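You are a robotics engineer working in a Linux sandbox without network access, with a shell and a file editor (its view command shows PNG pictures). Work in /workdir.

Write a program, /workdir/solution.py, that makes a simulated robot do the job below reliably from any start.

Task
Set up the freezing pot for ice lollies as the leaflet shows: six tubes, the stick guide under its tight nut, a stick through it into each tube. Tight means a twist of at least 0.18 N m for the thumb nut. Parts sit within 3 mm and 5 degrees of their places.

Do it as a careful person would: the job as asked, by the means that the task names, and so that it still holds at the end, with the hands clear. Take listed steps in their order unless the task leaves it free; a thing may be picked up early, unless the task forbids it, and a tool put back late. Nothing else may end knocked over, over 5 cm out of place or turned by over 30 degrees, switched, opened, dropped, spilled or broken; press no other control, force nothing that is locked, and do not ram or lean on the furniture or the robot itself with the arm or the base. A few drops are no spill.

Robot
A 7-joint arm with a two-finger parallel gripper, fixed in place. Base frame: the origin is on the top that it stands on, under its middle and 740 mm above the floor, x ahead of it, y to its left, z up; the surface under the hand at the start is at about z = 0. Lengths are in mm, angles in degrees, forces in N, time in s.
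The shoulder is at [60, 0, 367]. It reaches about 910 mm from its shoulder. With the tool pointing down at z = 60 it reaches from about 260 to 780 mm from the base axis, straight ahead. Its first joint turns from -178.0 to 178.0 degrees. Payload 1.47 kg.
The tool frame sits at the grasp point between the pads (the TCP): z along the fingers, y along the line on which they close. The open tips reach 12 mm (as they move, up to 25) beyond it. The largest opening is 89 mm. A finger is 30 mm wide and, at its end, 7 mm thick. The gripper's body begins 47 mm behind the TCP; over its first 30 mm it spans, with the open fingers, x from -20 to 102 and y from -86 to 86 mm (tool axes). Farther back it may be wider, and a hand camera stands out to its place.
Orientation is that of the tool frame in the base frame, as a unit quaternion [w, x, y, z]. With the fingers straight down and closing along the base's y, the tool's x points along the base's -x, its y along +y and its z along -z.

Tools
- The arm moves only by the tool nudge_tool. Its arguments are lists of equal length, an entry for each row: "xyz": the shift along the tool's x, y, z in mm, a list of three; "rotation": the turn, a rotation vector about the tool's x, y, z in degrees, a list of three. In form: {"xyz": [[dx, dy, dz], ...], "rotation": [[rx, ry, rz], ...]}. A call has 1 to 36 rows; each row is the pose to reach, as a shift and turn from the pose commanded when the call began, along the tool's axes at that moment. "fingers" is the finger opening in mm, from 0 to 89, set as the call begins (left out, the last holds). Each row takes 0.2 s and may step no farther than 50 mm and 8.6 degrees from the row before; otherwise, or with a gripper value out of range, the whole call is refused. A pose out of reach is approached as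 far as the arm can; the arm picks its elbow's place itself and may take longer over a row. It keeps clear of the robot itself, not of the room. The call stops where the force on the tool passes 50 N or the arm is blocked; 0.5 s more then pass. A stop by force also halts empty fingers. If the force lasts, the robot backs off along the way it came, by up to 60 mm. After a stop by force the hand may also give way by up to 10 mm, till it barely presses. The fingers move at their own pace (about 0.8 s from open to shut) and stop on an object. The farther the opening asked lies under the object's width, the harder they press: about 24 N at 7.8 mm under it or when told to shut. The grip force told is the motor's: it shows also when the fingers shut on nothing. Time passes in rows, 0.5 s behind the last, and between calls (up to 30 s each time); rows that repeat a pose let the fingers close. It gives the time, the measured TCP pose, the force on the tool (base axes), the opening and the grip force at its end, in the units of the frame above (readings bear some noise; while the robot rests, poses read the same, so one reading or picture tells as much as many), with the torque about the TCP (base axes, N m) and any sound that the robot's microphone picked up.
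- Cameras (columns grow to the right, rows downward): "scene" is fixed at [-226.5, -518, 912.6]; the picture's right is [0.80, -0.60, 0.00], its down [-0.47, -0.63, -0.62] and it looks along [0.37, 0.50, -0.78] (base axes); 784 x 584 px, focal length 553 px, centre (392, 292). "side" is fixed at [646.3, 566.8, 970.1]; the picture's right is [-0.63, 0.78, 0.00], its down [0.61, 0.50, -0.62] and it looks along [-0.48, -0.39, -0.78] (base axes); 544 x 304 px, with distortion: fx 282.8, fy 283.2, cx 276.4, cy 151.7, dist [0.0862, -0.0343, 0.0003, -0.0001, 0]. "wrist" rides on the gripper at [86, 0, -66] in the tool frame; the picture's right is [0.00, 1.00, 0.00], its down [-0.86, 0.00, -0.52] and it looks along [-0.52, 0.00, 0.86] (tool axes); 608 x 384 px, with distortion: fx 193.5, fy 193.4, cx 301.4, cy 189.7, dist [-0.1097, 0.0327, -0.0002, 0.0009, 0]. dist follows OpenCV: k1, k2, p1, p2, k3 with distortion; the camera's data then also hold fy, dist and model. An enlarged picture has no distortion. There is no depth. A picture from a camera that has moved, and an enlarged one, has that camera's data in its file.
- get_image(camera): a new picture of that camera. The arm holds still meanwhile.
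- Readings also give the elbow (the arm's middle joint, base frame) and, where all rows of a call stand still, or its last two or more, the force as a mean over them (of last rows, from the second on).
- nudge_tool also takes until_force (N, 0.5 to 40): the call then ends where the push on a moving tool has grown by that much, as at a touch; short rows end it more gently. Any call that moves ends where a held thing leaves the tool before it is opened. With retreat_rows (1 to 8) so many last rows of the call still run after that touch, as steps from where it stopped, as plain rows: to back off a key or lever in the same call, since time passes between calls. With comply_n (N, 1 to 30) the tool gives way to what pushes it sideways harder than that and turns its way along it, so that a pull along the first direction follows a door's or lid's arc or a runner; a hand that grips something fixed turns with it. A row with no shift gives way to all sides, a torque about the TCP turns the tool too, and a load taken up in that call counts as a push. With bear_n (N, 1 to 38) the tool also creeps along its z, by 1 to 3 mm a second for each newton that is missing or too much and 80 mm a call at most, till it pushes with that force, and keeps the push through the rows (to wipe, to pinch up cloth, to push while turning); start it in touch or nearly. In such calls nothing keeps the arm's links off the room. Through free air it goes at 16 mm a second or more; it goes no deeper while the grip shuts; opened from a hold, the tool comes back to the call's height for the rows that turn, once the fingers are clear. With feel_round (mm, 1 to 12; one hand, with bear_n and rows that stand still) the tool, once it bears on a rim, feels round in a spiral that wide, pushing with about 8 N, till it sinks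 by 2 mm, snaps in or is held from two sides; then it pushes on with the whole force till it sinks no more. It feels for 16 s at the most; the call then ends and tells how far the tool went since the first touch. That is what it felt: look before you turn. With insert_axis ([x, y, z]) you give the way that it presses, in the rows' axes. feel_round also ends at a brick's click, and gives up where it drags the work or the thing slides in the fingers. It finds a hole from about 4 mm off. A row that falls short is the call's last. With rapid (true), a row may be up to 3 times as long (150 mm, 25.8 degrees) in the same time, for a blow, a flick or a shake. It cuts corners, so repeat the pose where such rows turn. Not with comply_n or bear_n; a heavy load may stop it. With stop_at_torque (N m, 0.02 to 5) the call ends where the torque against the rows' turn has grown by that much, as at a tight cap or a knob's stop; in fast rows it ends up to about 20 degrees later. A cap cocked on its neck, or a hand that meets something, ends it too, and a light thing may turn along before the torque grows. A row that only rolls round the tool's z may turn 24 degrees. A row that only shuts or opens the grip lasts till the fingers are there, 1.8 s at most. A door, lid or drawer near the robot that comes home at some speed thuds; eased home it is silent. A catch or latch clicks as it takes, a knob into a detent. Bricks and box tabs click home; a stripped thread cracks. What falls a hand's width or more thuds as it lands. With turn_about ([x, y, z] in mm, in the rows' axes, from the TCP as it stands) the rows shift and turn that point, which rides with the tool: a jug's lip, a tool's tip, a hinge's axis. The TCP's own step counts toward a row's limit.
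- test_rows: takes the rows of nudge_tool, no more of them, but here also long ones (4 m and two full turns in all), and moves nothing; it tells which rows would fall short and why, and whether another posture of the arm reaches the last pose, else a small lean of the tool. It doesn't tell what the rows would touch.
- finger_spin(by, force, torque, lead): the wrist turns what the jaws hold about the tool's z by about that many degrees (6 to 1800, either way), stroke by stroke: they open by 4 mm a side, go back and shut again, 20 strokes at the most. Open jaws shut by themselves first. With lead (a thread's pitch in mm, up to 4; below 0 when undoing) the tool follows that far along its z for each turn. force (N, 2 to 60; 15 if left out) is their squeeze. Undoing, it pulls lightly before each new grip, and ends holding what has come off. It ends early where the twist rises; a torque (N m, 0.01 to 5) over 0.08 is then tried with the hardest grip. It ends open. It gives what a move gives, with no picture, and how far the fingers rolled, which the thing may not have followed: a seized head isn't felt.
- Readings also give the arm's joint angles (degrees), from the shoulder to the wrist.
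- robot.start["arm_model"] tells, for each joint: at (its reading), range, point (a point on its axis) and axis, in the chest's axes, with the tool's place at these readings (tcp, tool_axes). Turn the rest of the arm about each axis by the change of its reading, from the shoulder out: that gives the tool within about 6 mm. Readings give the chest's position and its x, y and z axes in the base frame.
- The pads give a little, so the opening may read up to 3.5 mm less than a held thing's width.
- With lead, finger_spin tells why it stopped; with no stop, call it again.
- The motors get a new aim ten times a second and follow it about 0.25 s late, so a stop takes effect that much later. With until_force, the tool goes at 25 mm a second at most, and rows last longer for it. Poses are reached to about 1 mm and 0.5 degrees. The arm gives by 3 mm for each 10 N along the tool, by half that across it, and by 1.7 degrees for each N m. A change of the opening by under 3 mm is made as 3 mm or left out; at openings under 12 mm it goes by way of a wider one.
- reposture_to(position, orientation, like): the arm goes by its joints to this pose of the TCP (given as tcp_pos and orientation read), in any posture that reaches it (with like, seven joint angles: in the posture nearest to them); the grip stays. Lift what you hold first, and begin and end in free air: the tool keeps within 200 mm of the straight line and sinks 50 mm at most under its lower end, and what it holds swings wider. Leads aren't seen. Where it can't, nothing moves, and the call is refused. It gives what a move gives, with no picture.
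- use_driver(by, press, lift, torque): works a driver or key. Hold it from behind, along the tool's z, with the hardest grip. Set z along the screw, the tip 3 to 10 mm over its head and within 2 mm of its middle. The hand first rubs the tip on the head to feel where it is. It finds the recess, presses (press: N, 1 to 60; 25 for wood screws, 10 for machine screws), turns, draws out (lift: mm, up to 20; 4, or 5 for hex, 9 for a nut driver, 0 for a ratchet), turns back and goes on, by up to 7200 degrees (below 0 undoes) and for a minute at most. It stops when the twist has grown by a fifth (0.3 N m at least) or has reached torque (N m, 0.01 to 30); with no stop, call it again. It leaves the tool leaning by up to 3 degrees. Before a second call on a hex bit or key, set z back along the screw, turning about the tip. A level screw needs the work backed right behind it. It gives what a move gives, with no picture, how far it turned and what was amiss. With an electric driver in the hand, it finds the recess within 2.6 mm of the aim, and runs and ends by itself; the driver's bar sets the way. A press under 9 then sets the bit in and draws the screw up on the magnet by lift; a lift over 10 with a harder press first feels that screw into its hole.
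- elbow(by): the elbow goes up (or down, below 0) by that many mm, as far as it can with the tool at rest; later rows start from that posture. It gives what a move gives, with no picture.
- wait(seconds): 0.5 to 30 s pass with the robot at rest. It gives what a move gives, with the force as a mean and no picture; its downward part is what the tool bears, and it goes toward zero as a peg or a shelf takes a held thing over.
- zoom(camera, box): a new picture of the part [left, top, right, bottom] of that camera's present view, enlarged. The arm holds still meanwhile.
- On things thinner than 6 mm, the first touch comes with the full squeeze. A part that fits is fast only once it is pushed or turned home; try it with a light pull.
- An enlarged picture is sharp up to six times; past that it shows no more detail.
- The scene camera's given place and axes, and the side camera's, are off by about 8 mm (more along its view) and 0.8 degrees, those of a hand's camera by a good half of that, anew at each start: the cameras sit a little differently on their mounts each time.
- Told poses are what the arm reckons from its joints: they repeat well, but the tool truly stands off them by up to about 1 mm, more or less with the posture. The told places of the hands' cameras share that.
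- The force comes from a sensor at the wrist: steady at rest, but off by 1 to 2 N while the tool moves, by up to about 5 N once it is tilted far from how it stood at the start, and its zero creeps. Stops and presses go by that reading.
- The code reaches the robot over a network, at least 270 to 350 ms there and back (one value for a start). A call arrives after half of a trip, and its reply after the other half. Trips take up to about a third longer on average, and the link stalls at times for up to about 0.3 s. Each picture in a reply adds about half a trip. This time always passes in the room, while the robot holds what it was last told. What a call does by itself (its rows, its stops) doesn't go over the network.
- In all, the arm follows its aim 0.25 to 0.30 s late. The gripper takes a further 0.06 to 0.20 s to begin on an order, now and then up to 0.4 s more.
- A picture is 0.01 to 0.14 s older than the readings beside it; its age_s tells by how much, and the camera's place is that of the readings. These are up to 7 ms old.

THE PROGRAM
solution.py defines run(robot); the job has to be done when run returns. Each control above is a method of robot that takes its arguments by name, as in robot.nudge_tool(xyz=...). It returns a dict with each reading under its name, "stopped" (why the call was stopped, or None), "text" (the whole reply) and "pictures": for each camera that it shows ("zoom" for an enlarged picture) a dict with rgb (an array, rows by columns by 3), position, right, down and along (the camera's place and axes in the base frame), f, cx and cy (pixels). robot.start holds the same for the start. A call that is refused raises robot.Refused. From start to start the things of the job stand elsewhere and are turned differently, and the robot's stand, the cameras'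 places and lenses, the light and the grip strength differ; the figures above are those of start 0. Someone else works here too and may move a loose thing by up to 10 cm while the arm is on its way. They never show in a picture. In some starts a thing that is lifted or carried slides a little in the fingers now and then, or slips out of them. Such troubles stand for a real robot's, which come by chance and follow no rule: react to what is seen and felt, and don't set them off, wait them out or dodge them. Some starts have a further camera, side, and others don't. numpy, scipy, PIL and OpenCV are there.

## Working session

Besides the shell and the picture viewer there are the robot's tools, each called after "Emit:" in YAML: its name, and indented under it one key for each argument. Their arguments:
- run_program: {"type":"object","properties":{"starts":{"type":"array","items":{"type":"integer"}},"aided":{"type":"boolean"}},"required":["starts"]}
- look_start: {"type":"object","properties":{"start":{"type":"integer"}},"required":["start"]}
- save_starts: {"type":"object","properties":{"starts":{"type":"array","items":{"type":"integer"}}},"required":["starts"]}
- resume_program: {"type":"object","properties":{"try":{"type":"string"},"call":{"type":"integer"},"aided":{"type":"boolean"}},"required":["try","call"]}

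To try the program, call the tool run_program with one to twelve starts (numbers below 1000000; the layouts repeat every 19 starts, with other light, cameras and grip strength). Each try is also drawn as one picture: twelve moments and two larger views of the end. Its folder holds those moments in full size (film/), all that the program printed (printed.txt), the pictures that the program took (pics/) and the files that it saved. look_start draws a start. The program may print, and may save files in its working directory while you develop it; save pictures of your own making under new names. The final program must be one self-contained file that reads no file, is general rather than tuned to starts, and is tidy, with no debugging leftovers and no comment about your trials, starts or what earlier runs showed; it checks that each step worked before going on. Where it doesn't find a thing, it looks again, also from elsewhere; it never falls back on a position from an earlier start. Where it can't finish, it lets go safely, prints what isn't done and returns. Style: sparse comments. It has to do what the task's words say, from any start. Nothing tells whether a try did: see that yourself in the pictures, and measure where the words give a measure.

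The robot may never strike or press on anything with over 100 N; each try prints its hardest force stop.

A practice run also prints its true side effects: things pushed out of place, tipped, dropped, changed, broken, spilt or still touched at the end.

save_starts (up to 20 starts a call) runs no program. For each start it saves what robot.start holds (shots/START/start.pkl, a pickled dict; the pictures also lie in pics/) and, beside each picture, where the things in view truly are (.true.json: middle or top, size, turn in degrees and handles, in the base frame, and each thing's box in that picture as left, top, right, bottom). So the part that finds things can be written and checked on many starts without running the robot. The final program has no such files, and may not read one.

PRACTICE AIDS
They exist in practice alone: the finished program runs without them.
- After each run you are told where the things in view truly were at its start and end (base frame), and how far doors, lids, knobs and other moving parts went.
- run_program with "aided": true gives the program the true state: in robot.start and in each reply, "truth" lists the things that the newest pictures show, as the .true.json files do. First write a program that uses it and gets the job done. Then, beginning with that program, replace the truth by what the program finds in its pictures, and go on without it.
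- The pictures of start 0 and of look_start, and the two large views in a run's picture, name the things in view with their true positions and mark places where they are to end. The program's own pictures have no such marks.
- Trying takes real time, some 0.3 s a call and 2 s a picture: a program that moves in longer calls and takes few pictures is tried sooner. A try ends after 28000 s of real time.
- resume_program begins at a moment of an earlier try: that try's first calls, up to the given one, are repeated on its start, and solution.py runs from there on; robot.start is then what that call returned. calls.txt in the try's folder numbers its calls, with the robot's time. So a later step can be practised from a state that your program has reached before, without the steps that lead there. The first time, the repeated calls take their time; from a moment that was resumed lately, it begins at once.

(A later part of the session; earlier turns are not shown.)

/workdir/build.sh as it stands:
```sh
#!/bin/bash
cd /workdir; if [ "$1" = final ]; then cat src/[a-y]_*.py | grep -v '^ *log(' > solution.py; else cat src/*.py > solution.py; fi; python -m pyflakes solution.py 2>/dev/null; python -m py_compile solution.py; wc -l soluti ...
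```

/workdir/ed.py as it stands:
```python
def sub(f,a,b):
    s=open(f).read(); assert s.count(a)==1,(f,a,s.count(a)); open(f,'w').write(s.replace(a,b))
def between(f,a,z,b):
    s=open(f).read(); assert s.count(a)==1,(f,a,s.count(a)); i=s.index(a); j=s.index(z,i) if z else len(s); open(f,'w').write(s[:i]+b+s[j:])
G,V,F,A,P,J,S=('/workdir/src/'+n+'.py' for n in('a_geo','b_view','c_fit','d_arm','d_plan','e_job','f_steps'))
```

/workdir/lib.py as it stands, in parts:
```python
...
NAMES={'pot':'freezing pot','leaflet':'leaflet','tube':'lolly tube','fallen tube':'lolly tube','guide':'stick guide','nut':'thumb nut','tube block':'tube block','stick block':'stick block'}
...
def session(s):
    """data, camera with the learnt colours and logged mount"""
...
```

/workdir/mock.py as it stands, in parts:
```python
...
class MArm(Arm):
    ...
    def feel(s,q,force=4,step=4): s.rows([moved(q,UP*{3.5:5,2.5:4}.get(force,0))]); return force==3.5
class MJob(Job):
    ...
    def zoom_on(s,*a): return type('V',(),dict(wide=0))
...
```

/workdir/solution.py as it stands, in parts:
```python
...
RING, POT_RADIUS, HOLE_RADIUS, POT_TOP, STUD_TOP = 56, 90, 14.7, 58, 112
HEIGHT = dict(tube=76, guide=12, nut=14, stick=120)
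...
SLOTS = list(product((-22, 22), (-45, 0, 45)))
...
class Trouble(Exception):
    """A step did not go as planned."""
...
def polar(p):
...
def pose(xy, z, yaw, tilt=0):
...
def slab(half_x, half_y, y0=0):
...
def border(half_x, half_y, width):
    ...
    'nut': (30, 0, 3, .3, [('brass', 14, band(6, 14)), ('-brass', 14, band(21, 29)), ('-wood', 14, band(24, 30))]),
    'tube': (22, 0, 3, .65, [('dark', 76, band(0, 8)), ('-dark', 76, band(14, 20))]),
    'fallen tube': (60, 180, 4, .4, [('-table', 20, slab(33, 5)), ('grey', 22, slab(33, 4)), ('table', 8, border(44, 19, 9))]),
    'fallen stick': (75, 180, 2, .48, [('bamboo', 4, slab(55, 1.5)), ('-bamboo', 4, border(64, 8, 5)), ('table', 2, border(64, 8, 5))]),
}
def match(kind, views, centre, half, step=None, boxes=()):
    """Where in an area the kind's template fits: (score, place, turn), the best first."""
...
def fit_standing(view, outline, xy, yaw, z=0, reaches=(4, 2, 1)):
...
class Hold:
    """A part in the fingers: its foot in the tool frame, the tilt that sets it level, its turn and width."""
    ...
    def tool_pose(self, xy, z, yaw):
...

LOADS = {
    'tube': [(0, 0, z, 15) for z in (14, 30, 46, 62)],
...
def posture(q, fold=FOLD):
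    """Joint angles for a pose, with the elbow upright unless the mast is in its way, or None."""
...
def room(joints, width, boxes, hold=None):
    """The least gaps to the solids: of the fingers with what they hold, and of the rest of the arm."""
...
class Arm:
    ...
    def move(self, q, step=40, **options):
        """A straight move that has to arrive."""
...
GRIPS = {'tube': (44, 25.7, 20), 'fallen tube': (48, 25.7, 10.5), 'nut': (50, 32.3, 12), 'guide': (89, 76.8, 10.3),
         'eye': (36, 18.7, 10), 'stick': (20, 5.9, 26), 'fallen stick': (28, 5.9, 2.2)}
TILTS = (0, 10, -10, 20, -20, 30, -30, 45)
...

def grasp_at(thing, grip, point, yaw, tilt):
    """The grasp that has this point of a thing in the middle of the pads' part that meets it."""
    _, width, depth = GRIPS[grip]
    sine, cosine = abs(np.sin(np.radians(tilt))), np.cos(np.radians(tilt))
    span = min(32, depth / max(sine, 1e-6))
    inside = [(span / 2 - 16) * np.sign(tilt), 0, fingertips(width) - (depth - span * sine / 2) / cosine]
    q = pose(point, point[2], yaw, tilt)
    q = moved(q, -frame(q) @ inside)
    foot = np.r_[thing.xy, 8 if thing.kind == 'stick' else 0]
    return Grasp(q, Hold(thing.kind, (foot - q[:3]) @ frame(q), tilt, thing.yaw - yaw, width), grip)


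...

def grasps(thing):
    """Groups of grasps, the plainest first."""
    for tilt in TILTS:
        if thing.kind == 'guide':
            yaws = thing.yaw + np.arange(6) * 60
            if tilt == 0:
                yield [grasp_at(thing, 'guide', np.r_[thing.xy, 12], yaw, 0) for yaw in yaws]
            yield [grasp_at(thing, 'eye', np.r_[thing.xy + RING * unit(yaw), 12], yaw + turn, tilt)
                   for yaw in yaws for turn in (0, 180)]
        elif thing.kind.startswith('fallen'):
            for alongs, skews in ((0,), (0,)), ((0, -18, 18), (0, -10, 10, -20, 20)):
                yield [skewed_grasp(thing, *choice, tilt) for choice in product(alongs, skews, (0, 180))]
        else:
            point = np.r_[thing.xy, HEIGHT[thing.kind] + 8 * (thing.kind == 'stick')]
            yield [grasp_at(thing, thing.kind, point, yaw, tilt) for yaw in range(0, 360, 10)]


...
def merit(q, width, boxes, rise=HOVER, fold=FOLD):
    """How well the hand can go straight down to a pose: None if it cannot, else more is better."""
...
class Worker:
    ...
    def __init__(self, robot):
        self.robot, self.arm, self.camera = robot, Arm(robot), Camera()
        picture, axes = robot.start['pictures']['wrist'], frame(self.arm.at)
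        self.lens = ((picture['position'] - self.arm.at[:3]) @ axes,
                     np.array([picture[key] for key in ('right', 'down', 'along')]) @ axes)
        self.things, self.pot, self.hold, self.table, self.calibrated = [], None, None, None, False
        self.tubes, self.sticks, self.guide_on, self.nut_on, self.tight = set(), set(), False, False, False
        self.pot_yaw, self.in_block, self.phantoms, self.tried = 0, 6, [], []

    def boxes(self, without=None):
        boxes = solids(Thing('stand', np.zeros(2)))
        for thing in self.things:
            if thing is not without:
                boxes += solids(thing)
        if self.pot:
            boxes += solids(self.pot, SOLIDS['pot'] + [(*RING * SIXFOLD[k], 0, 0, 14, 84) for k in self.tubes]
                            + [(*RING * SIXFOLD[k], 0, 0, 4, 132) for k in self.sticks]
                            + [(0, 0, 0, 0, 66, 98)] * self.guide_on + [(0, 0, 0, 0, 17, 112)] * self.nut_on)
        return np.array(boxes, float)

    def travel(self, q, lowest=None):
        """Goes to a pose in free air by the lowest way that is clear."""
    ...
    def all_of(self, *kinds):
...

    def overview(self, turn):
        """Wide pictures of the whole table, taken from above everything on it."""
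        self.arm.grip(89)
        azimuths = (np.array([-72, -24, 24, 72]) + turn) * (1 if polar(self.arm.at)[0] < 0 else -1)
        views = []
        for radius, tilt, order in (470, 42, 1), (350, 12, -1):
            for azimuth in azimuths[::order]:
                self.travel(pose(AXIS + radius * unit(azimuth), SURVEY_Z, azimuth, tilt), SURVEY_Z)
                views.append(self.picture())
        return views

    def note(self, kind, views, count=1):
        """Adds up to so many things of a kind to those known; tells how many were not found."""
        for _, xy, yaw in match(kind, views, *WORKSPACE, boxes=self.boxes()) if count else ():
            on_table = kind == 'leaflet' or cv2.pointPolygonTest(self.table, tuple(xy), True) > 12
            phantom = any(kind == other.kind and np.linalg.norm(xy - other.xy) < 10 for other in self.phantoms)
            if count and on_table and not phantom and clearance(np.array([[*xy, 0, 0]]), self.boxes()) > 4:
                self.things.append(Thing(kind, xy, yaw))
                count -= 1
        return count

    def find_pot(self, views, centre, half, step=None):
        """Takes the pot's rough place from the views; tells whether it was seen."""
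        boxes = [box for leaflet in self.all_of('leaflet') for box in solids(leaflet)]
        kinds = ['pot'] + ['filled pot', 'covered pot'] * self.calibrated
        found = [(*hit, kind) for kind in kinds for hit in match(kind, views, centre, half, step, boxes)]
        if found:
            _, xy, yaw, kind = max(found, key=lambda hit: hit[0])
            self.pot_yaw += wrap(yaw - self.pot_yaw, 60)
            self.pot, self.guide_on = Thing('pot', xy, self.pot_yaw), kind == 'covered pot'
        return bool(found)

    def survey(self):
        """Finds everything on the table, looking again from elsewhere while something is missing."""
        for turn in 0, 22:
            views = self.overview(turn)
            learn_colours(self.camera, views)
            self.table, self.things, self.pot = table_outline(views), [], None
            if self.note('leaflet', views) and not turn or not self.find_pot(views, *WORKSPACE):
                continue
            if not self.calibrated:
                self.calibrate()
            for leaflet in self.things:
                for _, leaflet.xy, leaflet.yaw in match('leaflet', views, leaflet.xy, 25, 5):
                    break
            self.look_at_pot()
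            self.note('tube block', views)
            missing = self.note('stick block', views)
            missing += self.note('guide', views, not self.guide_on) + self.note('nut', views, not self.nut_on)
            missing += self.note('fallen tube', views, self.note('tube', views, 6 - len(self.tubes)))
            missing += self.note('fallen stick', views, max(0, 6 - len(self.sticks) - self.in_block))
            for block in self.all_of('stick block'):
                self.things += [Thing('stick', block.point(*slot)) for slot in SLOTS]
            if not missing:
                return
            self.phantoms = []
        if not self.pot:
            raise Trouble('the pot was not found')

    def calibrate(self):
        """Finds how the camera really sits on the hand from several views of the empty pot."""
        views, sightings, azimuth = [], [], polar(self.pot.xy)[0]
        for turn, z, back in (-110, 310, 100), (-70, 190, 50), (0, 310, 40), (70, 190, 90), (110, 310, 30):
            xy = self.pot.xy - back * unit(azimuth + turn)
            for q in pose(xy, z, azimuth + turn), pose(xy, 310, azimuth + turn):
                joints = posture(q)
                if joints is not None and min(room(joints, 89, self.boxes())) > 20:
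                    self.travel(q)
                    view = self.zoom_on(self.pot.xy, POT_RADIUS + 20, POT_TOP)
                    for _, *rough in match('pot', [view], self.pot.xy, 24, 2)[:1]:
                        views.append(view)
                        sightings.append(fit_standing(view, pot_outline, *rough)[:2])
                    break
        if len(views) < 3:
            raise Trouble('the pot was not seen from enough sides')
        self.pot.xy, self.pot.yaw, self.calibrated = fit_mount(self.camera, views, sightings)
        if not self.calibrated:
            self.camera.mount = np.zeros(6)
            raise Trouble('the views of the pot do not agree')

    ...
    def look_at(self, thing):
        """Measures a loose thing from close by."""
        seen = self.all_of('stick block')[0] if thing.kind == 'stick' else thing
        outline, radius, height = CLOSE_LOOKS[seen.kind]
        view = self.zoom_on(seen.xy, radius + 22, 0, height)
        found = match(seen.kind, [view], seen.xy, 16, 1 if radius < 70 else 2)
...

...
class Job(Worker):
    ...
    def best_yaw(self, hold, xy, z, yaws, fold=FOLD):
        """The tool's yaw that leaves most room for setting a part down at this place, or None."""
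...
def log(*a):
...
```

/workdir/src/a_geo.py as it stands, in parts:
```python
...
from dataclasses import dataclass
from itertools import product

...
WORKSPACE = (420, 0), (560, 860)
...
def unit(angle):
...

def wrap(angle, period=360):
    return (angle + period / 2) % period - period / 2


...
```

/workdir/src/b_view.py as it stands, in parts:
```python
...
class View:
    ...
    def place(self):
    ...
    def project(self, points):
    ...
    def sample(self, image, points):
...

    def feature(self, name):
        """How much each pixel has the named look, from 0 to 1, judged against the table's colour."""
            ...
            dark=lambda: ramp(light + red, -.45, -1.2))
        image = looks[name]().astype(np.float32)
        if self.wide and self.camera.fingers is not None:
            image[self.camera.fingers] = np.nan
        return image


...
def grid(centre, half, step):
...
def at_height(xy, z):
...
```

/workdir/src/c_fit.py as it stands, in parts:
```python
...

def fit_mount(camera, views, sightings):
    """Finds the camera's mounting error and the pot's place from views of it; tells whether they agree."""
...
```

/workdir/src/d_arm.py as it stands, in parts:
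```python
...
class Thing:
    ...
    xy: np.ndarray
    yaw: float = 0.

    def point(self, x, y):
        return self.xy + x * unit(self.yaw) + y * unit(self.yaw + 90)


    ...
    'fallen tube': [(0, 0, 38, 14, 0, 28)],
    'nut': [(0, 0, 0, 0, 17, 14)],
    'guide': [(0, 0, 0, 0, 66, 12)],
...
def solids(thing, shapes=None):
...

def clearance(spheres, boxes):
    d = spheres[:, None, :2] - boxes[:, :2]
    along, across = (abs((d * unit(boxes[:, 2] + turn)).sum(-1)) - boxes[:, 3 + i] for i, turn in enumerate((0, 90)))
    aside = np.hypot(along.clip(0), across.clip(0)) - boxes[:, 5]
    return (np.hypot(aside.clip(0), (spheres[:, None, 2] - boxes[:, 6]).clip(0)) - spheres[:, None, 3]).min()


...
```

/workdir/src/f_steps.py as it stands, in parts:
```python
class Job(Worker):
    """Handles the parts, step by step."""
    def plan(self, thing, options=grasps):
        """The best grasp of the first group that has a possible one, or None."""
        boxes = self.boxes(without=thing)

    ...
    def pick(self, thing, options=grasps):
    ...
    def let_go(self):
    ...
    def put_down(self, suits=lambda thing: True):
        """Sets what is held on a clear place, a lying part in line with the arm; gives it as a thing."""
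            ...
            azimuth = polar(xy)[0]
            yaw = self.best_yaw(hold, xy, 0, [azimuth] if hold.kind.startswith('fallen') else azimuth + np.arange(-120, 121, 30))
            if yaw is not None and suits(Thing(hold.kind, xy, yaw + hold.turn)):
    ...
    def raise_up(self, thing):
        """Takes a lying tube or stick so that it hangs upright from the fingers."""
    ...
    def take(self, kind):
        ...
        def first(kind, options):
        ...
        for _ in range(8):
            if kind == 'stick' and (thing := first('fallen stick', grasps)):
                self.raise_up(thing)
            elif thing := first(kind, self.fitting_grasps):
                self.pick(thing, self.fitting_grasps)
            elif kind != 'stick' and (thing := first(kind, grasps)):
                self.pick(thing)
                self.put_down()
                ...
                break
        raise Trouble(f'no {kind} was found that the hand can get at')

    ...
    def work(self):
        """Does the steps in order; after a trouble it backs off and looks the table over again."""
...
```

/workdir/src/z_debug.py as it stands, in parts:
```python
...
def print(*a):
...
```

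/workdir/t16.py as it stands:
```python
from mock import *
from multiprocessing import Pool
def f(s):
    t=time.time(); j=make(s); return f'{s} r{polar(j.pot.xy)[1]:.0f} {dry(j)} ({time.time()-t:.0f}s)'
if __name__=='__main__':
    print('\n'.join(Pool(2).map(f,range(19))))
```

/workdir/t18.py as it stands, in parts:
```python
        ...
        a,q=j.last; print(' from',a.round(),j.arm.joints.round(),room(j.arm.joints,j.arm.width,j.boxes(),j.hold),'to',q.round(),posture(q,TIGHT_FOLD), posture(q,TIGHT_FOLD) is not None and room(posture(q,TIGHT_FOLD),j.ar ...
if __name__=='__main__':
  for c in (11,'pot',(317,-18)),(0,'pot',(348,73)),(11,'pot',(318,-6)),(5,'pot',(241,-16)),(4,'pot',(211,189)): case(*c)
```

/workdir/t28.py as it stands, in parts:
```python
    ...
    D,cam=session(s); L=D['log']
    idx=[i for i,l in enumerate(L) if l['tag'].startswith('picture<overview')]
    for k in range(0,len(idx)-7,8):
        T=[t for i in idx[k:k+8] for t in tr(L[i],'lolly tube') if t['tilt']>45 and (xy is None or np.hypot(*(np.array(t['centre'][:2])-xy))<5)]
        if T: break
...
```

View /tmp/a.png

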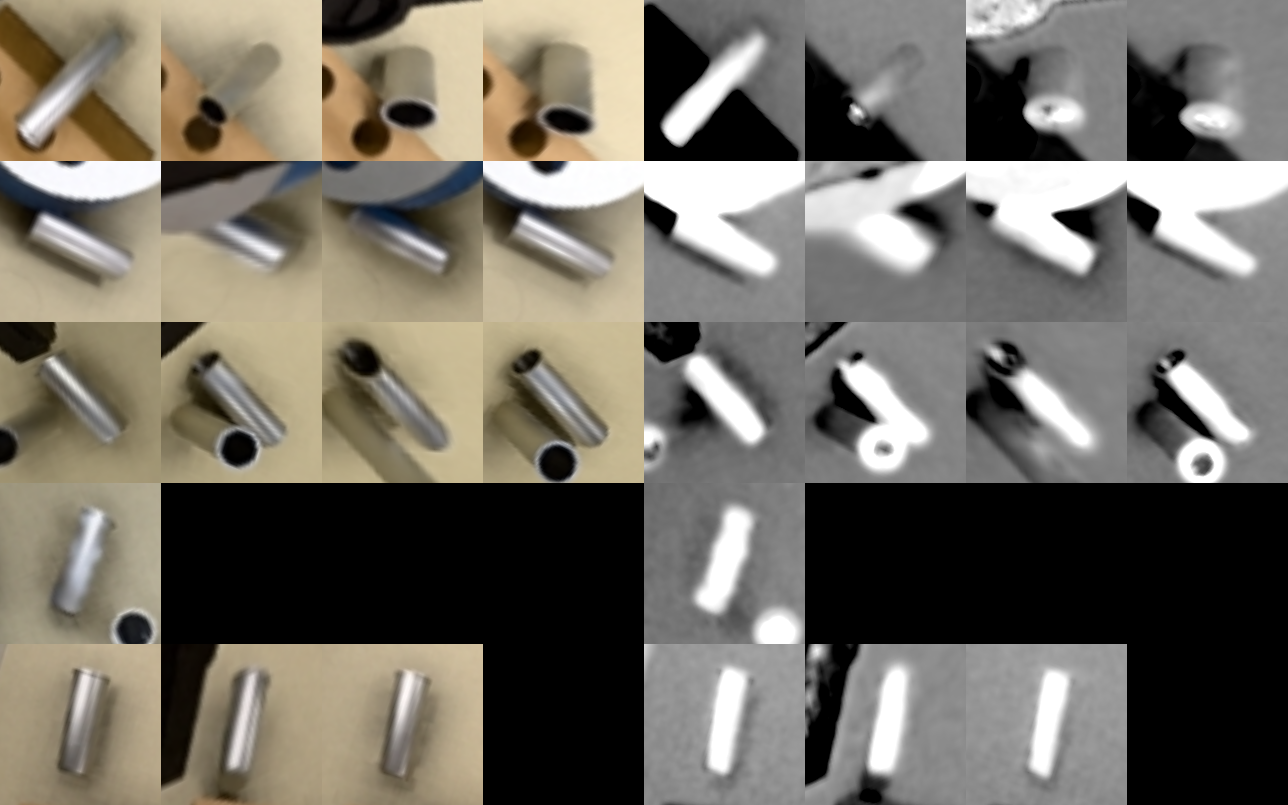

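```bash
cd /workdir && python - <<'E'
from ed import *
sub(A,"""def clearance(spheres, boxes):
    d = spheres[:, None, :2] - boxes[:, :2]
    along, across = (abs((d * unit(boxes[:, 2] + turn)).sum(-1)) - boxes[:, 3 + i] for i, turn in enumerate((0, 90)))
    aside = np.hypot(along.clip(0), across.clip(0)) - boxes[:, 5]
    return (np.hypot(aside.clip(0), (spheres[:, None, 2] - boxes[:, 6]).clip(0)) - spheres[:, None, 3]).min()
""","""def beside(points, boxes):
    \"\"\"How far each point lies outside each solid, seen from above.\"\"\"
    d = points[..., None, :2] - boxes[:, :2]
    along, across = (abs((d * unit(boxes[:, 2] + turn)).sum(-1)) - boxes[:, 3 + i] for i, turn in enumerate((0, 90)))
    return (np.hypot(along.clip(0), across.clip(0)) - boxes[:, 5]).clip(0)


def clearance(spheres, boxes):
    return (np.hypot(beside(spheres, boxes), (spheres[:, None, 2] - boxes[:, 6]).clip(0)) - spheres[:, None, 3]).min()
""")
sub(G,"""    yaw: float = 0.

    def point""","""    yaw: float = 0.
    z: float = 0.  # of a propped tube: the height of its middle and how steeply it rises
    slope: float = 0.

    def point""")
sub(G,"def wrap(","""def normalised(v):
    return v / np.linalg.norm(v, axis=-1, keepdims=True).clip(1e-6)


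def wrap(""")
sub(A,"    'nut': [(0, 0, 0, 0, 17, 14)],","    'propped tube': [(0, 0, 38, 14, 0, 86)],\n    'nut': [(0, 0, 0, 0, 17, 14)],")
sub(V,"""    def feature(self, name):""","""    def unhidden(self, image):
        image = image.astype(np.float32)
        if self.wide and self.camera.fingers is not None:
            image[self.camera.fingers] = np.nan
        return image

    @cached_property
    def edges(self):
        \"\"\"For each pixel, the cosine and sine of twice its edge's direction, times how clear the edge is.\"\"\"
        down, right = np.gradient(self.colour * [4, 3, 1], axis=(0, 1))
        energy = (down ** 2 + right ** 2).sum(-1, keepdims=True) + .06 ** 2
        return self.unhidden(np.dstack([(down ** 2 - right ** 2).sum(-1), -2 * (down * right).sum(-1)]) / energy)

    def feature(self, name):""")
sub(V,"""        image = looks[name]().astype(np.float32)
        if self.wide and self.camera.fingers is not None:
            image[self.camera.fingers] = np.nan
        return image
""","""        return self.unhidden(looks[name]())
""")
sub(G,"from itertools import product","from functools import cached_property\nfrom itertools import cycle, product")
sub(F,"def fit_mount(",'''def rising(heading, slope):
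    return at_height(unit(heading) * np.cos(np.radians(slope))[..., None], np.sin(np.radians(slope)))


def outline_score(views, tubes):
    """How well the outlines of tubes, given as rows of x, y, z, heading and slope, follow edges in the views."""
    along = np.r_[[38] * 5, 23, 8, -8, -23]
    along, around = np.r_[along, -along], unit(np.r_[0:181:45, [180] * 4, 180:361:45, [0] * 4])
    middles, axes = tubes[:, None, :3], rising(tubes[:, None, 3], tubes[:, None, 4])
    total = count = 0
    for view in views:
        sight = middles - view.place()[0]
        side = normalised(np.cross(axes, sight))
        bulge = np.cross(axes, side) * np.sign((axes * sight).sum(-1, keepdims=True))
        points = middles + along[:, None] * axes + 13 * (around[:, :1] * side + around[:, 1:] * bulge)
        pixels = view.project(points)
        x, y = np.moveaxis(normalised(np.roll(pixels, 1, 1) - np.roll(pixels, -1, 1)), -1, 0)
        agreement = (view.sample(view.edges, points) * np.dstack([x * x - y * y, 2 * x * y])).sum(-1)
        total, count = total + np.nansum(agreement, 1), count + np.isfinite(agreement).mean(1)
    return total / len(along) / (count + .5)


def resting_poses(boxes):
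    """The ways in which a tube may lie beside, against or on top of these solids, in batches."""
    cells = grid(*WORKSPACE, 4)
    tops = ((beside(cells, boxes) == 0) * boxes[:, 6]).max(-1)
    props = ndimage.maximum_filter(tops, 5)
    feet = np.argwhere((ndimage.maximum_filter(tops, 31) > 0) & (tops < 70))
    for heading, slope in product(range(0, 360, 10), range(0, 61, 12)):
        axis, cosine = rising(heading, slope), np.cos(np.radians(slope))
        z = tops[tuple(feet.T)] + 13 * cosine
        gaps = []
        for along in 20, 38, 56, 74:
            under = tuple((feet + along * axis[:2] / 4).round().astype(int).clip(0, np.array(tops.shape) - 1).T)
            gaps.append(z + along * axis[2] - [tops[under], props[under]])
        clear, propped = np.min(gaps, 0)
        rests = (clear > 7) & (propped < 13 / cosine + 3)
        middles = at_height(cells[tuple(feet[rests].T)], z[rests]) + 38 * axis
        if rests.any():
            yield np.c_[middles, np.tile([heading, slope], (len(middles), 1))]


def propped_tubes(views, boxes):
    """Finds tubes near or on the solids by their edges, since steel mirrors what is round it."""
    tubes = list(resting_poses(boxes))
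    scores, tubes = np.concatenate([outline_score(views, batch) for batch in tubes]), np.vstack(tubes)
    found = []
    for _ in range(8):
        tube = tubes[scores.argmax()]
        scores[np.linalg.norm(tubes[:, :2] - tube[:2], axis=1) < 25] = -1
        for step in 3, 2, 1, .5:
            nearby = tube + step * np.array(list(product((-1, 0, 1), repeat=5))) * [1, 1, 1, 2, 2]
            nearby = nearby[nearby[:, 2] > 12]
            tube = nearby[outline_score(views, nearby).argmax()]
        found.append((outline_score(views, tube[None])[0], tube))
    return sorted(found, key=lambda hit: -hit[0])


def fit_mount(''')
E
cat > t29.py <<'E'
from mock import *
def check(s,k):
    D,cam=session(s); L=D['log']
    idx=[i for i,l in enumerate(L) if l['tag'].startswith('picture<overview')][8*k:8*k+8]
    views=[View(L[i]['pic'],cam,True) for i in idx]
    T={(t['name'],tuple(t['centre'])):t for i in idx for t in L[i]['truth']}.values()
    K={v:k for k,v in NAMES.items()}; K['lolly tube']='tube'
    things=[Thing(K[t['name']],np.array(t['centre'][:2]),t['yaw']) for t in T if t['name'] in K and t['name']!='leaflet' and t['tilt']<10]
    boxes=np.array([b for t in things for b in solids(t)],float)
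    t0=time.time(); F=propped_tubes(views,boxes)
    print(s,k,f'{time.time()-t0:.0f}s truth',[(*[int(c) for c in t['centre']],int(t['yaw']),int(t['tilt'])) for t in T if t['name']=='lolly tube' and t['tilt']>=10])
    print('   ',' '.join(f'{a:.2f}{np.round(b).astype(int).tolist()}'.replace(' ','') for a,b in F[:6]))
if __name__=='__main__':
    for c in (119,3),(119,-2),(79,1),(100,1),(109,1): check(*c)
E
python t29.py
```

```text
Traceback (most recent call last):
  File "<stdin>", line 17, in <module>
  File "/workdir/ed.py", line 2, in sub
    s=open(f).read(); assert s.count(a)==1,(f,a,s.count(a)); open(f,'w').write(s.replace(a,b))
                             ^^^^^^^^^^^^^
AssertionError: ('/workdir/src/a_geo.py', '    yaw: float = 0.\n\n    def point', 0)
Traceback (most recent call last):
  File "/workdir/t29.py", line 14, in <module>
    for c in (119,3),(119,-2),(79,1),(100,1),(109,1): check(*c)
                                                      ~~~~~^^^^
  File "/workdir/t29.py", line 10, in check
    t0=time.time(); F=propped_tubes(views,boxes)
                      ^^^^^^^^^^^^^
NameError: name 'propped_tubes' is not defined
```

```bash
cd /workdir && python - <<'E'
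from ed import *
sub(A,"""    yaw: float = 0.

    def point""","""    yaw: float = 0.
    z: float = 0.  # of a propped tube: the height of its middle and how steeply it rises
    slope: float = 0.

    def point""")
sub(G,"def wrap(","""def normalised(v):
    return v / np.linalg.norm(v, axis=-1, keepdims=True).clip(1e-6)


def wrap(""")
sub(A,"    'nut': [(0, 0, 0, 0, 17, 14)],","    'propped tube': [(0, 0, 38, 14, 0, 86)],\n    'nut': [(0, 0, 0, 0, 17, 14)],")
sub(V,"""    def feature(self, name):""","""    def unhidden(self, image):
        image = image.astype(np.float32)
        if self.wide and self.camera.fingers is not None:
            image[self.camera.fingers] = np.nan
        return image

    @cached_property
    def edges(self):
        \"\"\"For each pixel, the cosine and sine of twice its edge's direction, times how clear the edge is.\"\"\"
        down, right = np.gradient(self.colour * [4, 3, 1], axis=(0, 1))
        energy = (down ** 2 + right ** 2).sum(-1, keepdims=True) + .06 ** 2
        return self.unhidden(np.dstack([(down ** 2 - right ** 2).sum(-1), -2 * (down * right).sum(-1)]) / energy)

    def feature(self, name):""")
sub(V,"""        image = looks[name]().astype(np.float32)
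        if self.wide and self.camera.fingers is not None:
            image[self.camera.fingers] = np.nan
        return image
""","""        return self.unhidden(looks[name]())
""")
sub(G,"from itertools import product","from functools import cached_property\nfrom itertools import cycle, product")
sub(F,"def fit_mount(",'''def rising(heading, slope):
    return at_height(unit(heading) * np.cos(np.radians(slope))[..., None], np.sin(np.radians(slope)))


def outline_score(views, tubes):
    """How well the outlines of tubes, given as rows of x, y, z, heading and slope, follow edges in the views."""
    along = np.r_[[38] * 5, 23, 8, -8, -23]
    along, around = np.r_[along, -along], unit(np.r_[0:181:45, [180] * 4, 180:361:45, [0] * 4])
    middles, axes = tubes[:, None, :3], rising(tubes[:, None, 3], tubes[:, None, 4])
    total = count = 0
    for view in views:
        sight = middles - view.place()[0]
        side = normalised(np.cross(axes, sight))
        bulge = np.cross(axes, side) * np.sign((axes * sight).sum(-1, keepdims=True))
        points = middles + along[:, None] * axes + 13 * (around[:, :1] * side + around[:, 1:] * bulge)
        pixels = view.project(points)
        x, y = np.moveaxis(normalised(np.roll(pixels, 1, 1) - np.roll(pixels, -1, 1)), -1, 0)
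        agreement = (view.sample(view.edges, points) * np.dstack([x * x - y * y, 2 * x * y])).sum(-1)
        total, count = total + np.nansum(agreement, 1), count + np.isfinite(agreement).mean(1)
    return total / len(along) / (count + .5)


def resting_poses(boxes):
    """The ways in which a tube may lie beside, against or on top of these solids, in batches."""
    cells = grid(*WORKSPACE, 4)
    tops = ((beside(cells, boxes) == 0) * boxes[:, 6]).max(-1)
    props = ndimage.maximum_filter(tops, 5)
    feet = np.argwhere((ndimage.maximum_filter(tops, 31) > 0) & (tops < 70))
    for heading, slope in product(range(0, 360, 10), range(0, 61, 12)):
        axis, cosine = rising(heading, slope), np.cos(np.radians(slope))
        z = tops[tuple(feet.T)] + 13 * cosine
        gaps = []
        for along in 20, 38, 56, 74:
            under = tuple((feet + along * axis[:2] / 4).round().astype(int).clip(0, np.array(tops.shape) - 1).T)
            gaps.append(z + along * axis[2] - [tops[under], props[under]])
        clear, propped = np.min(gaps, 0)
        rests = (clear > 7) & (propped < 13 / cosine + 3)
        middles = at_height(cells[tuple(feet[rests].T)], z[rests]) + 38 * axis
        if rests.any():
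            yield np.c_[middles, np.tile([heading, slope], (len(middles), 1))]


def propped_tubes(views, boxes):
    """Finds tubes near or on the solids by their edges, since steel mirrors what is round it."""
    tubes = list(resting_poses(boxes))
    scores, tubes = np.concatenate([outline_score(views, batch) for batch in tubes]), np.vstack(tubes)
    found = []
    for _ in range(8):
        tube = tubes[scores.argmax()]
        scores[np.linalg.norm(tubes[:, :2] - tube[:2], axis=1) < 25] = -1
        for step in 3, 2, 1, .5:
            nearby = tube + step * np.array(list(product((-1, 0, 1), repeat=5))) * [1, 1, 1, 2, 2]
            nearby = nearby[nearby[:, 2] > 12]
            tube = nearby[outline_score(views, nearby).argmax()]
        found.append((outline_score(views, tube[None])[0], tube))
    return sorted(found, key=lambda hit: -hit[0])


def fit_mount(''')
E
python t29.py
```

```text
119 3 40s truth [(425, -55, 13, 153, 90), (401, 297, 13, 175, 90), (533, 249, 31, -130, 54)]
    0.49[535,247,33,309,35] 0.47[274,-55,91,322,56] 0.46[310,-112,91,169,57] 0.45[426,-55,14,62,2] 0.39[143,-229,50,280,61] 0.37[165,-359,21,58,35]
119 -2 35s truth [(533, 249, 31, -130, 54)]
    0.49[535,247,35,309,37] 0.47[273,-56,91,327,56] 0.40[143,-227,50,279,59] 0.38[116,-192,50,282,60] 0.34[166,-361,28,56,31] 0.32[61,-344,77,153,67]
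79 1 46s truth [(611, 50, 13, -47, 90)]
    0.61[609,49,15,43,-4] 0.45[659,309,43,44,-4] 0.43[619,268,42,44,-5] 0.38[275,-358,50,247,9] 0.36[112,-6,16,79,12] 0.36[732,256,12,222,3]
100 1 40s truth [(306, 103, 13, -110, 90)]
    0.52[305,102,16,161,-4] 0.49[323,101,37,127,65] 0.45[309,-113,94,168,56] 0.42[588,238,42,42,-5] 0.41[358,-32,91,301,61] 0.41[140,-227,50,281,61]
109 1 41s truth []
    0.47[555,272,42,224,3] 0.43[515,233,42,225,3] 0.43[138,-406,26,51,34] 0.40[173,-241,45,265,66] 0.37[344,76,101,284,69] 0.37[210,-267,45,270,61]
```

```bash
cd /workdir && python - <<'E'
from ed import *
between(F,"def outline_score(","def resting_poses(",'''def outline_score(views, tubes):
    """How well the outlines of tubes, given as rows of x, y, z, heading and slope, follow edges in the views."""
    along = np.r_[[38] * 5, 23, 8, -8, -23]
    along, around = np.r_[along, -along], unit(np.r_[0:181:45, [180] * 4, 180:361:45, [0] * 4])
    middles, axes = tubes[:, None, :3], rising(tubes[:, None, 3], tubes[:, None, 4])
    marks = []
    for view in views:
        sight = middles - view.place()[0]
        side = normalised(np.cross(axes, sight))
        bulge = np.cross(axes, side) * np.sign((axes * sight).sum(-1, keepdims=True))
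        points = middles + along[:, None] * axes + 13 * (around[:, :1] * side + around[:, 1:] * bulge)
        pixels = view.project(points)
        x, y = np.moveaxis(normalised(np.roll(pixels, 1, 1) - np.roll(pixels, -1, 1)), -1, 0)
        agreement = (view.sample(view.edges, points) * np.dstack([x * x - y * y, 2 * x * y])).sum(-1)
        marks.append(np.c_[agreement, 1 - view.sample(view.coloured, middles + np.c_[-24:25:16] * axes)])
    marks = np.nansum(marks, 0) / (np.isfinite(marks).sum(0) + .5)
    parts = [marks[:, part].mean(1) for part in np.s_[1:4, 4:10, 10:13, [13, 14, 15, 16, 17, 0], 18:]]
    outline_score.parts = parts
    return np.prod(np.clip(parts, .05, 1), 0) ** .2


''')
sub(V,"    def feature(self, name):","""    @cached_property
    def coloured(self):
        return np.maximum(self.feature('wood'), self.feature('red'))

    def feature(self, name):""")
sub(F,"        rests = (clear > 7) & (propped < 13 / cosine + 3)","        rests = (clear > 7) & (propped < 13 / cosine + 3) & ((z < 14) | (slope < 20))")
E
cat > t29.py <<'E'
from mock import *
from multiprocessing import Pool
def check(c):
    s,k=c
    D,cam=session(s); L=D['log']
    idx=[i for i,l in enumerate(L) if l['tag'].startswith('picture<overview')][8*k:8*k+8]
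    views=[View(L[i]['pic'],cam,True) for i in idx]
    T={(t['name'],tuple(t['centre'])):t for i in idx for t in L[i]['truth']}.values()
    K={v:k for k,v in NAMES.items()}; K['lolly tube']='tube'
    things=[Thing(K[t['name']],np.array(t['centre'][:2]),t['yaw']) for t in T if t['name'] in K and t['name']!='leaflet' and t['tilt']<10]
    boxes=np.array([b for t in things for b in solids(t)],float)
    t0=time.time(); F=propped_tubes(views,boxes); O=[t for t in T if t['name']=='lolly tube' and t['tilt']>=10]
    out=f'{s} {k} {time.time()-t0:.0f}s truth {[(*[int(c) for c in t["centre"]],int(t["yaw"]),int(t["tilt"])) for t in O]}\n'
    for a,b in F[:len(O)+2]:
        outline_score(views,b[None]); hit=any(np.linalg.norm(b[:3]-t['centre'])<9 for t in O)
        out+=f'  {"*" if hit else " "}{a:.2f}{np.round(b).astype(int).tolist()}{np.round(np.ravel(outline_score.parts)*100).astype(int).tolist()}'.replace(', ',',')
    return out
if __name__=='__main__':
    print('\n'.join(Pool(2).map(check,eval(sys.argv[1]))))
E
OMP_NUM_THREADS=1 python t29.py "(119,3),(119,-2),(79,1),(100,1),(109,1),(77,1)"
```

```text
119 3 40s truth [(425, -55, 13, 153, 90), (401, 297, 13, 175, 90), (533, 249, 31, -130, 54)]
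  *0.55[535,247,33,308,35][73,49,40,39,92]  *0.49[426,-55,16,62,3][40,57,35,37,91]   0.44[348,-97,65,51,-13][62,27,39,30,86]   0.44[337,-47,72,235,21][50,24,57,30,77]   0.41[305,-109,78,163,9][39,30,43,33,70]
119 -2 35s truth [(533, 249, 31, -130, 54)]
  *0.55[535,247,34,308,35][71,48,38,42,92]   0.50[518,97,35,111,71][35,40,77,41,74]   0.38[101,-201,38,339,51][53,23,26,32,76]
79 1 50s truth [(611, 50, 13, -47, 90)]
  *0.66[609,49,16,44,-1][58,65,65,58,92]   0.52[499,294,29,155,46][33,43,77,42,84]   0.50[340,118,72,119,19][61,30,53,36,89]
100 1 45s truth [(306, 103, 13, -110, 90)]
  *0.57[302,104,19,159,5][52,53,47,59,80]   0.49[326,-17,64,341,10][62,26,61,35,80]   0.47[358,-51,64,106,-9][51,31,50,34,83]
109 1 42s truth []
   0.53[398,-88,34,299,72][36,39,76,51,74]   0.45[556,274,38,225,10][61,46,59,35,31]
77 1 40s truth []
   0.40[811,-77,30,147,49][42,44,20,32,87]   0.39[709,-198,40,133,38][44,31,33,24,88]
```

```bash
cd /workdir && python - <<'E'
from ed import *
sub(V,"return np.maximum(self.feature('wood'), self.feature('red'))","return np.max([self.feature(name) for name in ('wood', 'red', 'brass')], 0)")
sub(V,"""        down, right = np.gradient(self.colour * [4, 3, 1], axis=(0, 1))
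""","""        blur = self.focal[0] / 400
        down, right = np.gradient(cv2.GaussianBlur(self.colour, (0, 0), blur) * [4, 3, 1] * max(blur, 1), axis=(0, 1))
""")
sub(V,"""('grey', 22, slab(33, 4)), ('table', 8, border(44, 19, 9))]""","""('grey', 22, slab(33, 4)),
                                     ('table', 8, slab(40, 4, 24)), ('table', 8, slab(40, 4, -24))]""")
sub(V,"'tube': (22, 0, 3, .65,","'tube': (22, 0, 3, .55,")
between(F,"def propped_tubes(","def fit_mount(",'''def fit_propped(views, tube):
    """Improves the pose of a tube by its outline; gives the score and the pose."""
    changes = np.array(list(product((-1, 0, 1), repeat=5))) * [1, 1, 1, 2, 2]
    for step in 3, 2, 1, 1, .5:
        nearby = tube + step * changes[tube[2] + step * changes[:, 2] > 12]
        scores = outline_score(views, nearby)
        tube = nearby[scores.argmax()]
    return scores.max(), tube


def propped_tubes(views, boxes):
    """The likeliest poses of tubes near or on the solids, judged by edges, since steel mirrors what is round it."""
    tubes = list(resting_poses(boxes))
    scores, tubes = np.concatenate([outline_score(views, batch) for batch in tubes]), np.vstack(tubes)
    found = []
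    for _ in range(12):
        found.append(fit_propped(views, tubes[scores.argmax()]))
        scores[np.linalg.norm(tubes[:, :2] - tubes[scores.argmax(), :2], axis=1) < 25] = 0
    return [tube for score, tube in sorted(found, key=lambda hit: -hit[0]) if score > .38]


''')
sub(J,"""        self.pot_yaw, self.in_block, self.phantoms, self.tried = 0, 6, [], []
""","""        self.pot_yaw, self.in_block, self.phantoms, self.tried = 0, 6, [], []
        self.turns = cycle((0, 22, -11, 11))
""")
sub(J,"""    def boxes(self, without=None):
        boxes = solids(Thing('stand', np.zeros(2)))
        for thing in self.things:
            if thing is not without:
                boxes += solids(thing)
""","""    def boxes(self, *without):
        boxes = [box for thing in [STAND] + self.things if thing not in without for box in solids(thing)]
""")
sub(S,"self.boxes(without=thing)","self.boxes(thing)")
sub(A,"LOADS = {","STAND = Thing('stand', np.zeros(2))\n\nLOADS = {")
sub(J,"""    def overview(self, turn):
        \"\"\"Wide pictures of the whole table, taken from above everything on it.\"\"\"
        self.arm.grip(89)
        azimuths = (np.array([-72, -24, 24, 72]) + turn) *""","""    def overview(self):
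        \"\"\"Wide pictures of the whole table from above everything on it, from other places than last time.\"\"\"
        self.arm.grip(89)
        azimuths = (np.array([-72, -24, 24, 72]) + next(self.turns)) *""")
sub(J,"""    def note(self, kind""","""    def views_round(self, xy, radius, height, stances):
        \"\"\"Enlarged pictures of a place, from each stance (turn, height, way back from it) that can be taken.\"\"\"
        views = []
        for turn, z, back in stances:
            yaw = polar(xy)[0] + turn
            for q in pose(xy - back * unit(yaw), z, yaw), pose(xy - back * unit(yaw), 310, yaw):
                joints = posture(q)
                if joints is not None and min(room(joints, self.arm.width, self.boxes())) > 20:
                    self.travel(q)
                    views.append(self.zoom_on(xy, radius, height))
                    break
        return views

    def note(self, kind""")
sub(J,"""    def find_pot(self""","""    def note_propped(self, views, count):
        \"\"\"Adds up to so many tubes that lie against or on other things; tells how many were not found.\"\"\"
        for tube in propped_tubes(views, self.boxes(STAND, *self.all_of('leaflet'))) if count else ():
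            if count and all(np.linalg.norm(tube[:2] - other.xy) > 22 for other in self.all_of('fallen tube', 'propped tube')):
                close = self.views_round(tube[:2], 60, tube[2], [(turn, 240, -35) for turn in (-120, -40, 40, 120)])
                score, tube = fit_propped(close, tube) if len(close) > 1 else (0, tube)
                log('propped', round(score, 2), tube, len(close))
                if score > .55:
                    self.things.append(Thing('propped tube', tube[:2], tube[3], tube[2], tube[4]))
                    count -= 1
        return count

    def find_pot(self""")
sub(J,"""        for turn in 0, 22:
            views = self.overview(turn)
""","""        views = []
        for again in False, True:
            views += self.overview()
""")
sub(J,"if self.note('leaflet', views) and not turn or","if self.note('leaflet', views) and not again or")
sub(J,"""            missing += self.note('fallen tube', views, self.note('tube', views, 6 - len(self.tubes)))
            missing += self.note('fallen stick', views, max(0, 6 - len(self.sticks) - self.in_block))
            for block in self.all_of('stick block'):
                self.things += [Thing('stick', block.point(*slot)) for slot in SLOTS]
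            if not missing:
                return
""","""            lost = self.note('fallen tube', views, self.note('tube', views, 6 - len(self.tubes)))
            missing += self.note('fallen stick', views, max(0, 6 - len(self.sticks) - self.in_block))
            for block in self.all_of('stick block'):
                self.things += [Thing('stick', block.point(*slot)) for slot in SLOTS]
            if not missing + self.note_propped(views, lost * again) + lost * (not again):
                return
""")
between(J,"        views, sightings, azimuth = ","        if len(views) < 3:","""        views, sightings = [], []
        stances = (-110, 310, 100), (-70, 190, 50), (0, 310, 40), (70, 190, 90), (110, 310, 30)
        for view in self.views_round(self.pot.xy, POT_RADIUS + 20, POT_TOP, stances):
            for _, *rough in match('pot', [view], self.pot.xy, 24, 2)[:1]:
                views.append(view)
                sightings.append(fit_standing(view, pot_outline, *rough)[:2])
""")
sub(J,"            if not missing + self.note_propped(views, lost * again) + lost * (not again):\n","            missing += self.note_propped(views, lost) if again else lost\n            if not missing:\n")
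# grasps
sub(P,"""'fallen stick': (28, 5.9, 2.2)}""","""'fallen stick': (28, 5.9, 2.2),
         'tube ends': (89, 76, 10)}""")
sub(P,"""def grasps(thing):""",'''def propped_grasps(tube, tilt):
    """Grasps across a tube that lies against or on something, and end to end if it lies level."""
    rise, run = np.sin(np.radians(tube.slope)), np.cos(np.radians(tube.slope))
    lowest = tube.z - 38 * abs(rise) - 13 * run
    ways = [('fallen tube', np.r_[tube.point(along * run, 0), tube.z + along * rise], 0) for along in range(-24, 25, 8)]
    if abs(tube.slope) < 9:
        ways += [('tube ends', np.r_[tube.point(0, aside), tube.z], 90) for aside in (0, 6, -6)]
    for (grip, point, across), turn in product(ways, (0, 180)):
        yield grasp_at(Thing('fallen tube', tube.xy, tube.yaw), grip, point, tube.yaw + across + turn, tilt, lowest)


def grasps(thing):''')
sub(P,"def grasp_at(thing, grip, point, yaw, tilt):","def grasp_at(thing, grip, point, yaw, tilt, foot_z=0):")
sub(P,"    foot = np.r_[thing.xy, 8 if thing.kind == 'stick' else 0]\n","    foot = np.r_[thing.xy, foot_z]\n")
sub(P,"""            point = np.r_[thing.xy, HEIGHT[thing.kind] + 8 * (thing.kind == 'stick')]
            yield [grasp_at(thing, thing.kind, point, yaw, tilt) for yaw in range(0, 360, 10)]""","""            foot_z = 8 if thing.kind == 'stick' else 0
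            point = np.r_[thing.xy, foot_z + HEIGHT[thing.kind]]
            yield [grasp_at(thing, thing.kind, point, yaw, tilt, foot_z) for yaw in range(0, 360, 10)]""")
sub(P,"""        elif thing.kind.startswith('fallen'):""","""        elif thing.kind == 'propped tube':
            yield list(propped_grasps(thing, tilt))
        elif thing.kind.startswith('fallen'):""")
sub(J,"""        seen = self.all_of('stick block')[0] if""","""        if thing.kind == 'propped tube':
            return
        seen = self.all_of('stick block')[0] if""")
sub(S,"[azimuth] if hold.kind.startswith('fallen') else","azimuth - hold.turn + np.array([0, 180]) if hold.kind.startswith('fallen') else")
sub(S,"""            if kind == 'stick' and (thing := first('fallen stick', grasps)):
                self.raise_up(thing)
""","""            if kind == 'stick' and (thing := first('fallen stick', grasps)):
                self.raise_up(thing)
            elif thing := first('propped ' + kind, grasps):
                self.raise_up(thing)
                self.put_down()
""")
sub(S,"""        raise Trouble(f'no {kind} was found that the hand can get at')""","""        self.phantoms += self.all_of(kind, 'fallen ' + kind)
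        raise Trouble(f'no {kind} was found that the hand can get at')""")
E
grep -n "azimuth - hold.turn" -B3 -A3 src/f_steps.py; mkdir -p dev; cat > dev/scenario.py <<'E'


def stage(job):
    rng = np.random.default_rng(int(job.pot.xy[0]) + int(job.robot.start['tcp_pos'][0]))
    arm = job.arm
    def edge_spots(block, hx, hy):
        for side in range(4):
            n = block.yaw + 90 * side; d, l = (hx, hy) if side % 2 == 0 else (hy, hx)
            for a in np.linspace(-l + 25, l - 25, 3):
                yield block.xy + d * unit(n) + a * unit(n + 90), n
    tb, sb = job.all_of('tube block')[0], job.all_of('stick block')[0]
    ring = [(job.pot.xy + 90 * unit(a), a) for a in range(0, 360, 20)]
    plans = dict(
        block=[(p + 38 * unit(n), 0, n + 180 + rng.uniform(-25, 25)) for p, n in edge_spots(tb, 85, 56)],
        pot=[(p + 42 * unit(n), 0, n + 180 + rng.uniform(-10, 10)) for p, n in ring],
        along=[(p + 22 * unit(n) + 35 * unit(n + t), 0, n - t * 1.08) for p, n in edge_spots(tb, 85, 56) for t in (90, -90)],
        onblock=[(tb.point(s * 40, 0), 32, tb.yaw + 180 * (s > 0)) for s in (1, -1)],
        onpot=[(job.pot.xy + 66 * unit(job.pot.yaw + 30 + a), 58, job.pot.yaw + 30 + a + t) for a in range(0, 360, 60) for t in (130, -130)])
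    used = []
    for name in SCENARIO:
        tube = next(t for t in job.all_of('tube') if (g := job.plan(t)) and g.pose[4] == 0)
        job.pick(tube); hold = job.hold; boxes = job.boxes()
        for i in rng.permutation(len(plans[name])):
            xy, z, heading = plans[name][i]
            if any(np.linalg.norm(xy - u) < 110 for u in used) or (z == 0 and clearance(np.array([[*xy, 0, 14]]), boxes) < 4): continue
            ways = [(Hold('tube', hold.foot, t), heading + 180 * (t > 0)) for t in (27, -27)]
            ways = [(h, y) for h, y in ways if merit(h.tool_pose(xy, z + 6, y), 40, boxes) is not None]
            if ways:
                h, y = ways[0]; used.append(xy)
                job.travel(h.tool_pose(xy, z + 110, y)); arm.move(h.tool_pose(xy, z + 25, y), 20); arm.feel(h.tool_pose(xy, z + 3, y), 2, 2)
                log('STAGED', name, xy, heading)
                job.things.append(Thing('propped tube', xy + 30 * unit(heading), heading)); job.let_go()
                break
        else:
            job.put_down()


def _run(robot):
    job = Job(robot)
    job.survey()
    stage(job)
    job.left_to_do = lambda: [(job.fit_tube, 'tube')] * (6 - len(job.tubes))
    job.work()
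    print('tubes', job.tubes)
E
sed -i 's/self.boxes(without=None)/self.boxes()/' mock.py; OMP_NUM_THREADS=1 python t16.py | cut -c1-70 | head -6; ./build.sh; (cat dev/scenario.py; echo "SCENARIO = 'block', 'pot', 'along', 'onpot'") >> solution.py
```

```text
118-        hold, arm = self.hold, self.arm
119-        for xy in self.free_spots(CLOSE_LOOKS[hold.kind][1]):
120-            azimuth = polar(xy)[0]
121:            yaw = self.best_yaw(hold, xy, 0, azimuth - hold.turn + np.array([0, 180]) if hold.kind.startswith('fallen') else azimuth + np.arange(-120, 121, 30))
122-            if yaw is not None and suits(Thing(hold.kind, xy, yaw + hold.turn)):
123-                break
124-        else:
0 r334 t t10 t t t F F50 t g n-20 n T160 s s s s s s (7s)
1 r513 t t t t10 t t g n T160 s s s s s s (5s)
2 r542 t t t t t F-20 F50 t g n-20 n T160 s s10 s10 s10 s20 s20 (7s)
3 r353 t t t t t t20 e g n T160 s s s s s s (6s)
4 r316 t t t t t t10 e g n T160 s s s s s s (6s)
5 r260 t t t t t t10 e g n T160 s s s s s s10 (7s)
1547 solution.py
```

```bash
cd /workdir && python - <<'E'
from ed import *
sub(J,"""                return
            self.phantoms = []
""","""                return
        self.phantoms = []
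""")
sub(S,"""            yaw = self.best_yaw(hold, xy, 0, azimuth - hold.turn + np.array([0, 180]) if hold.kind.startswith('fallen') else azimuth + np.arange(-120, 121, 30))
""","""            turns = np.array([0, 180]) - hold.turn if hold.kind.startswith('fallen') else np.arange(-120, 121, 30)
            yaw = self.best_yaw(hold, xy, 0, azimuth + turns)
""")
sub(S,"""            azimuth = polar(xy)[0]
            turns =""","""            turns =""")
sub(S,"xy, 0, azimuth + turns)","xy, 0, polar(xy)[0] + turns)")
E
./build.sh; (cat dev/scenario.py; echo "SCENARIO = 'block', 'pot', 'along', 'onpot'") >> solution.py
```

```text
1547 solution.py
```

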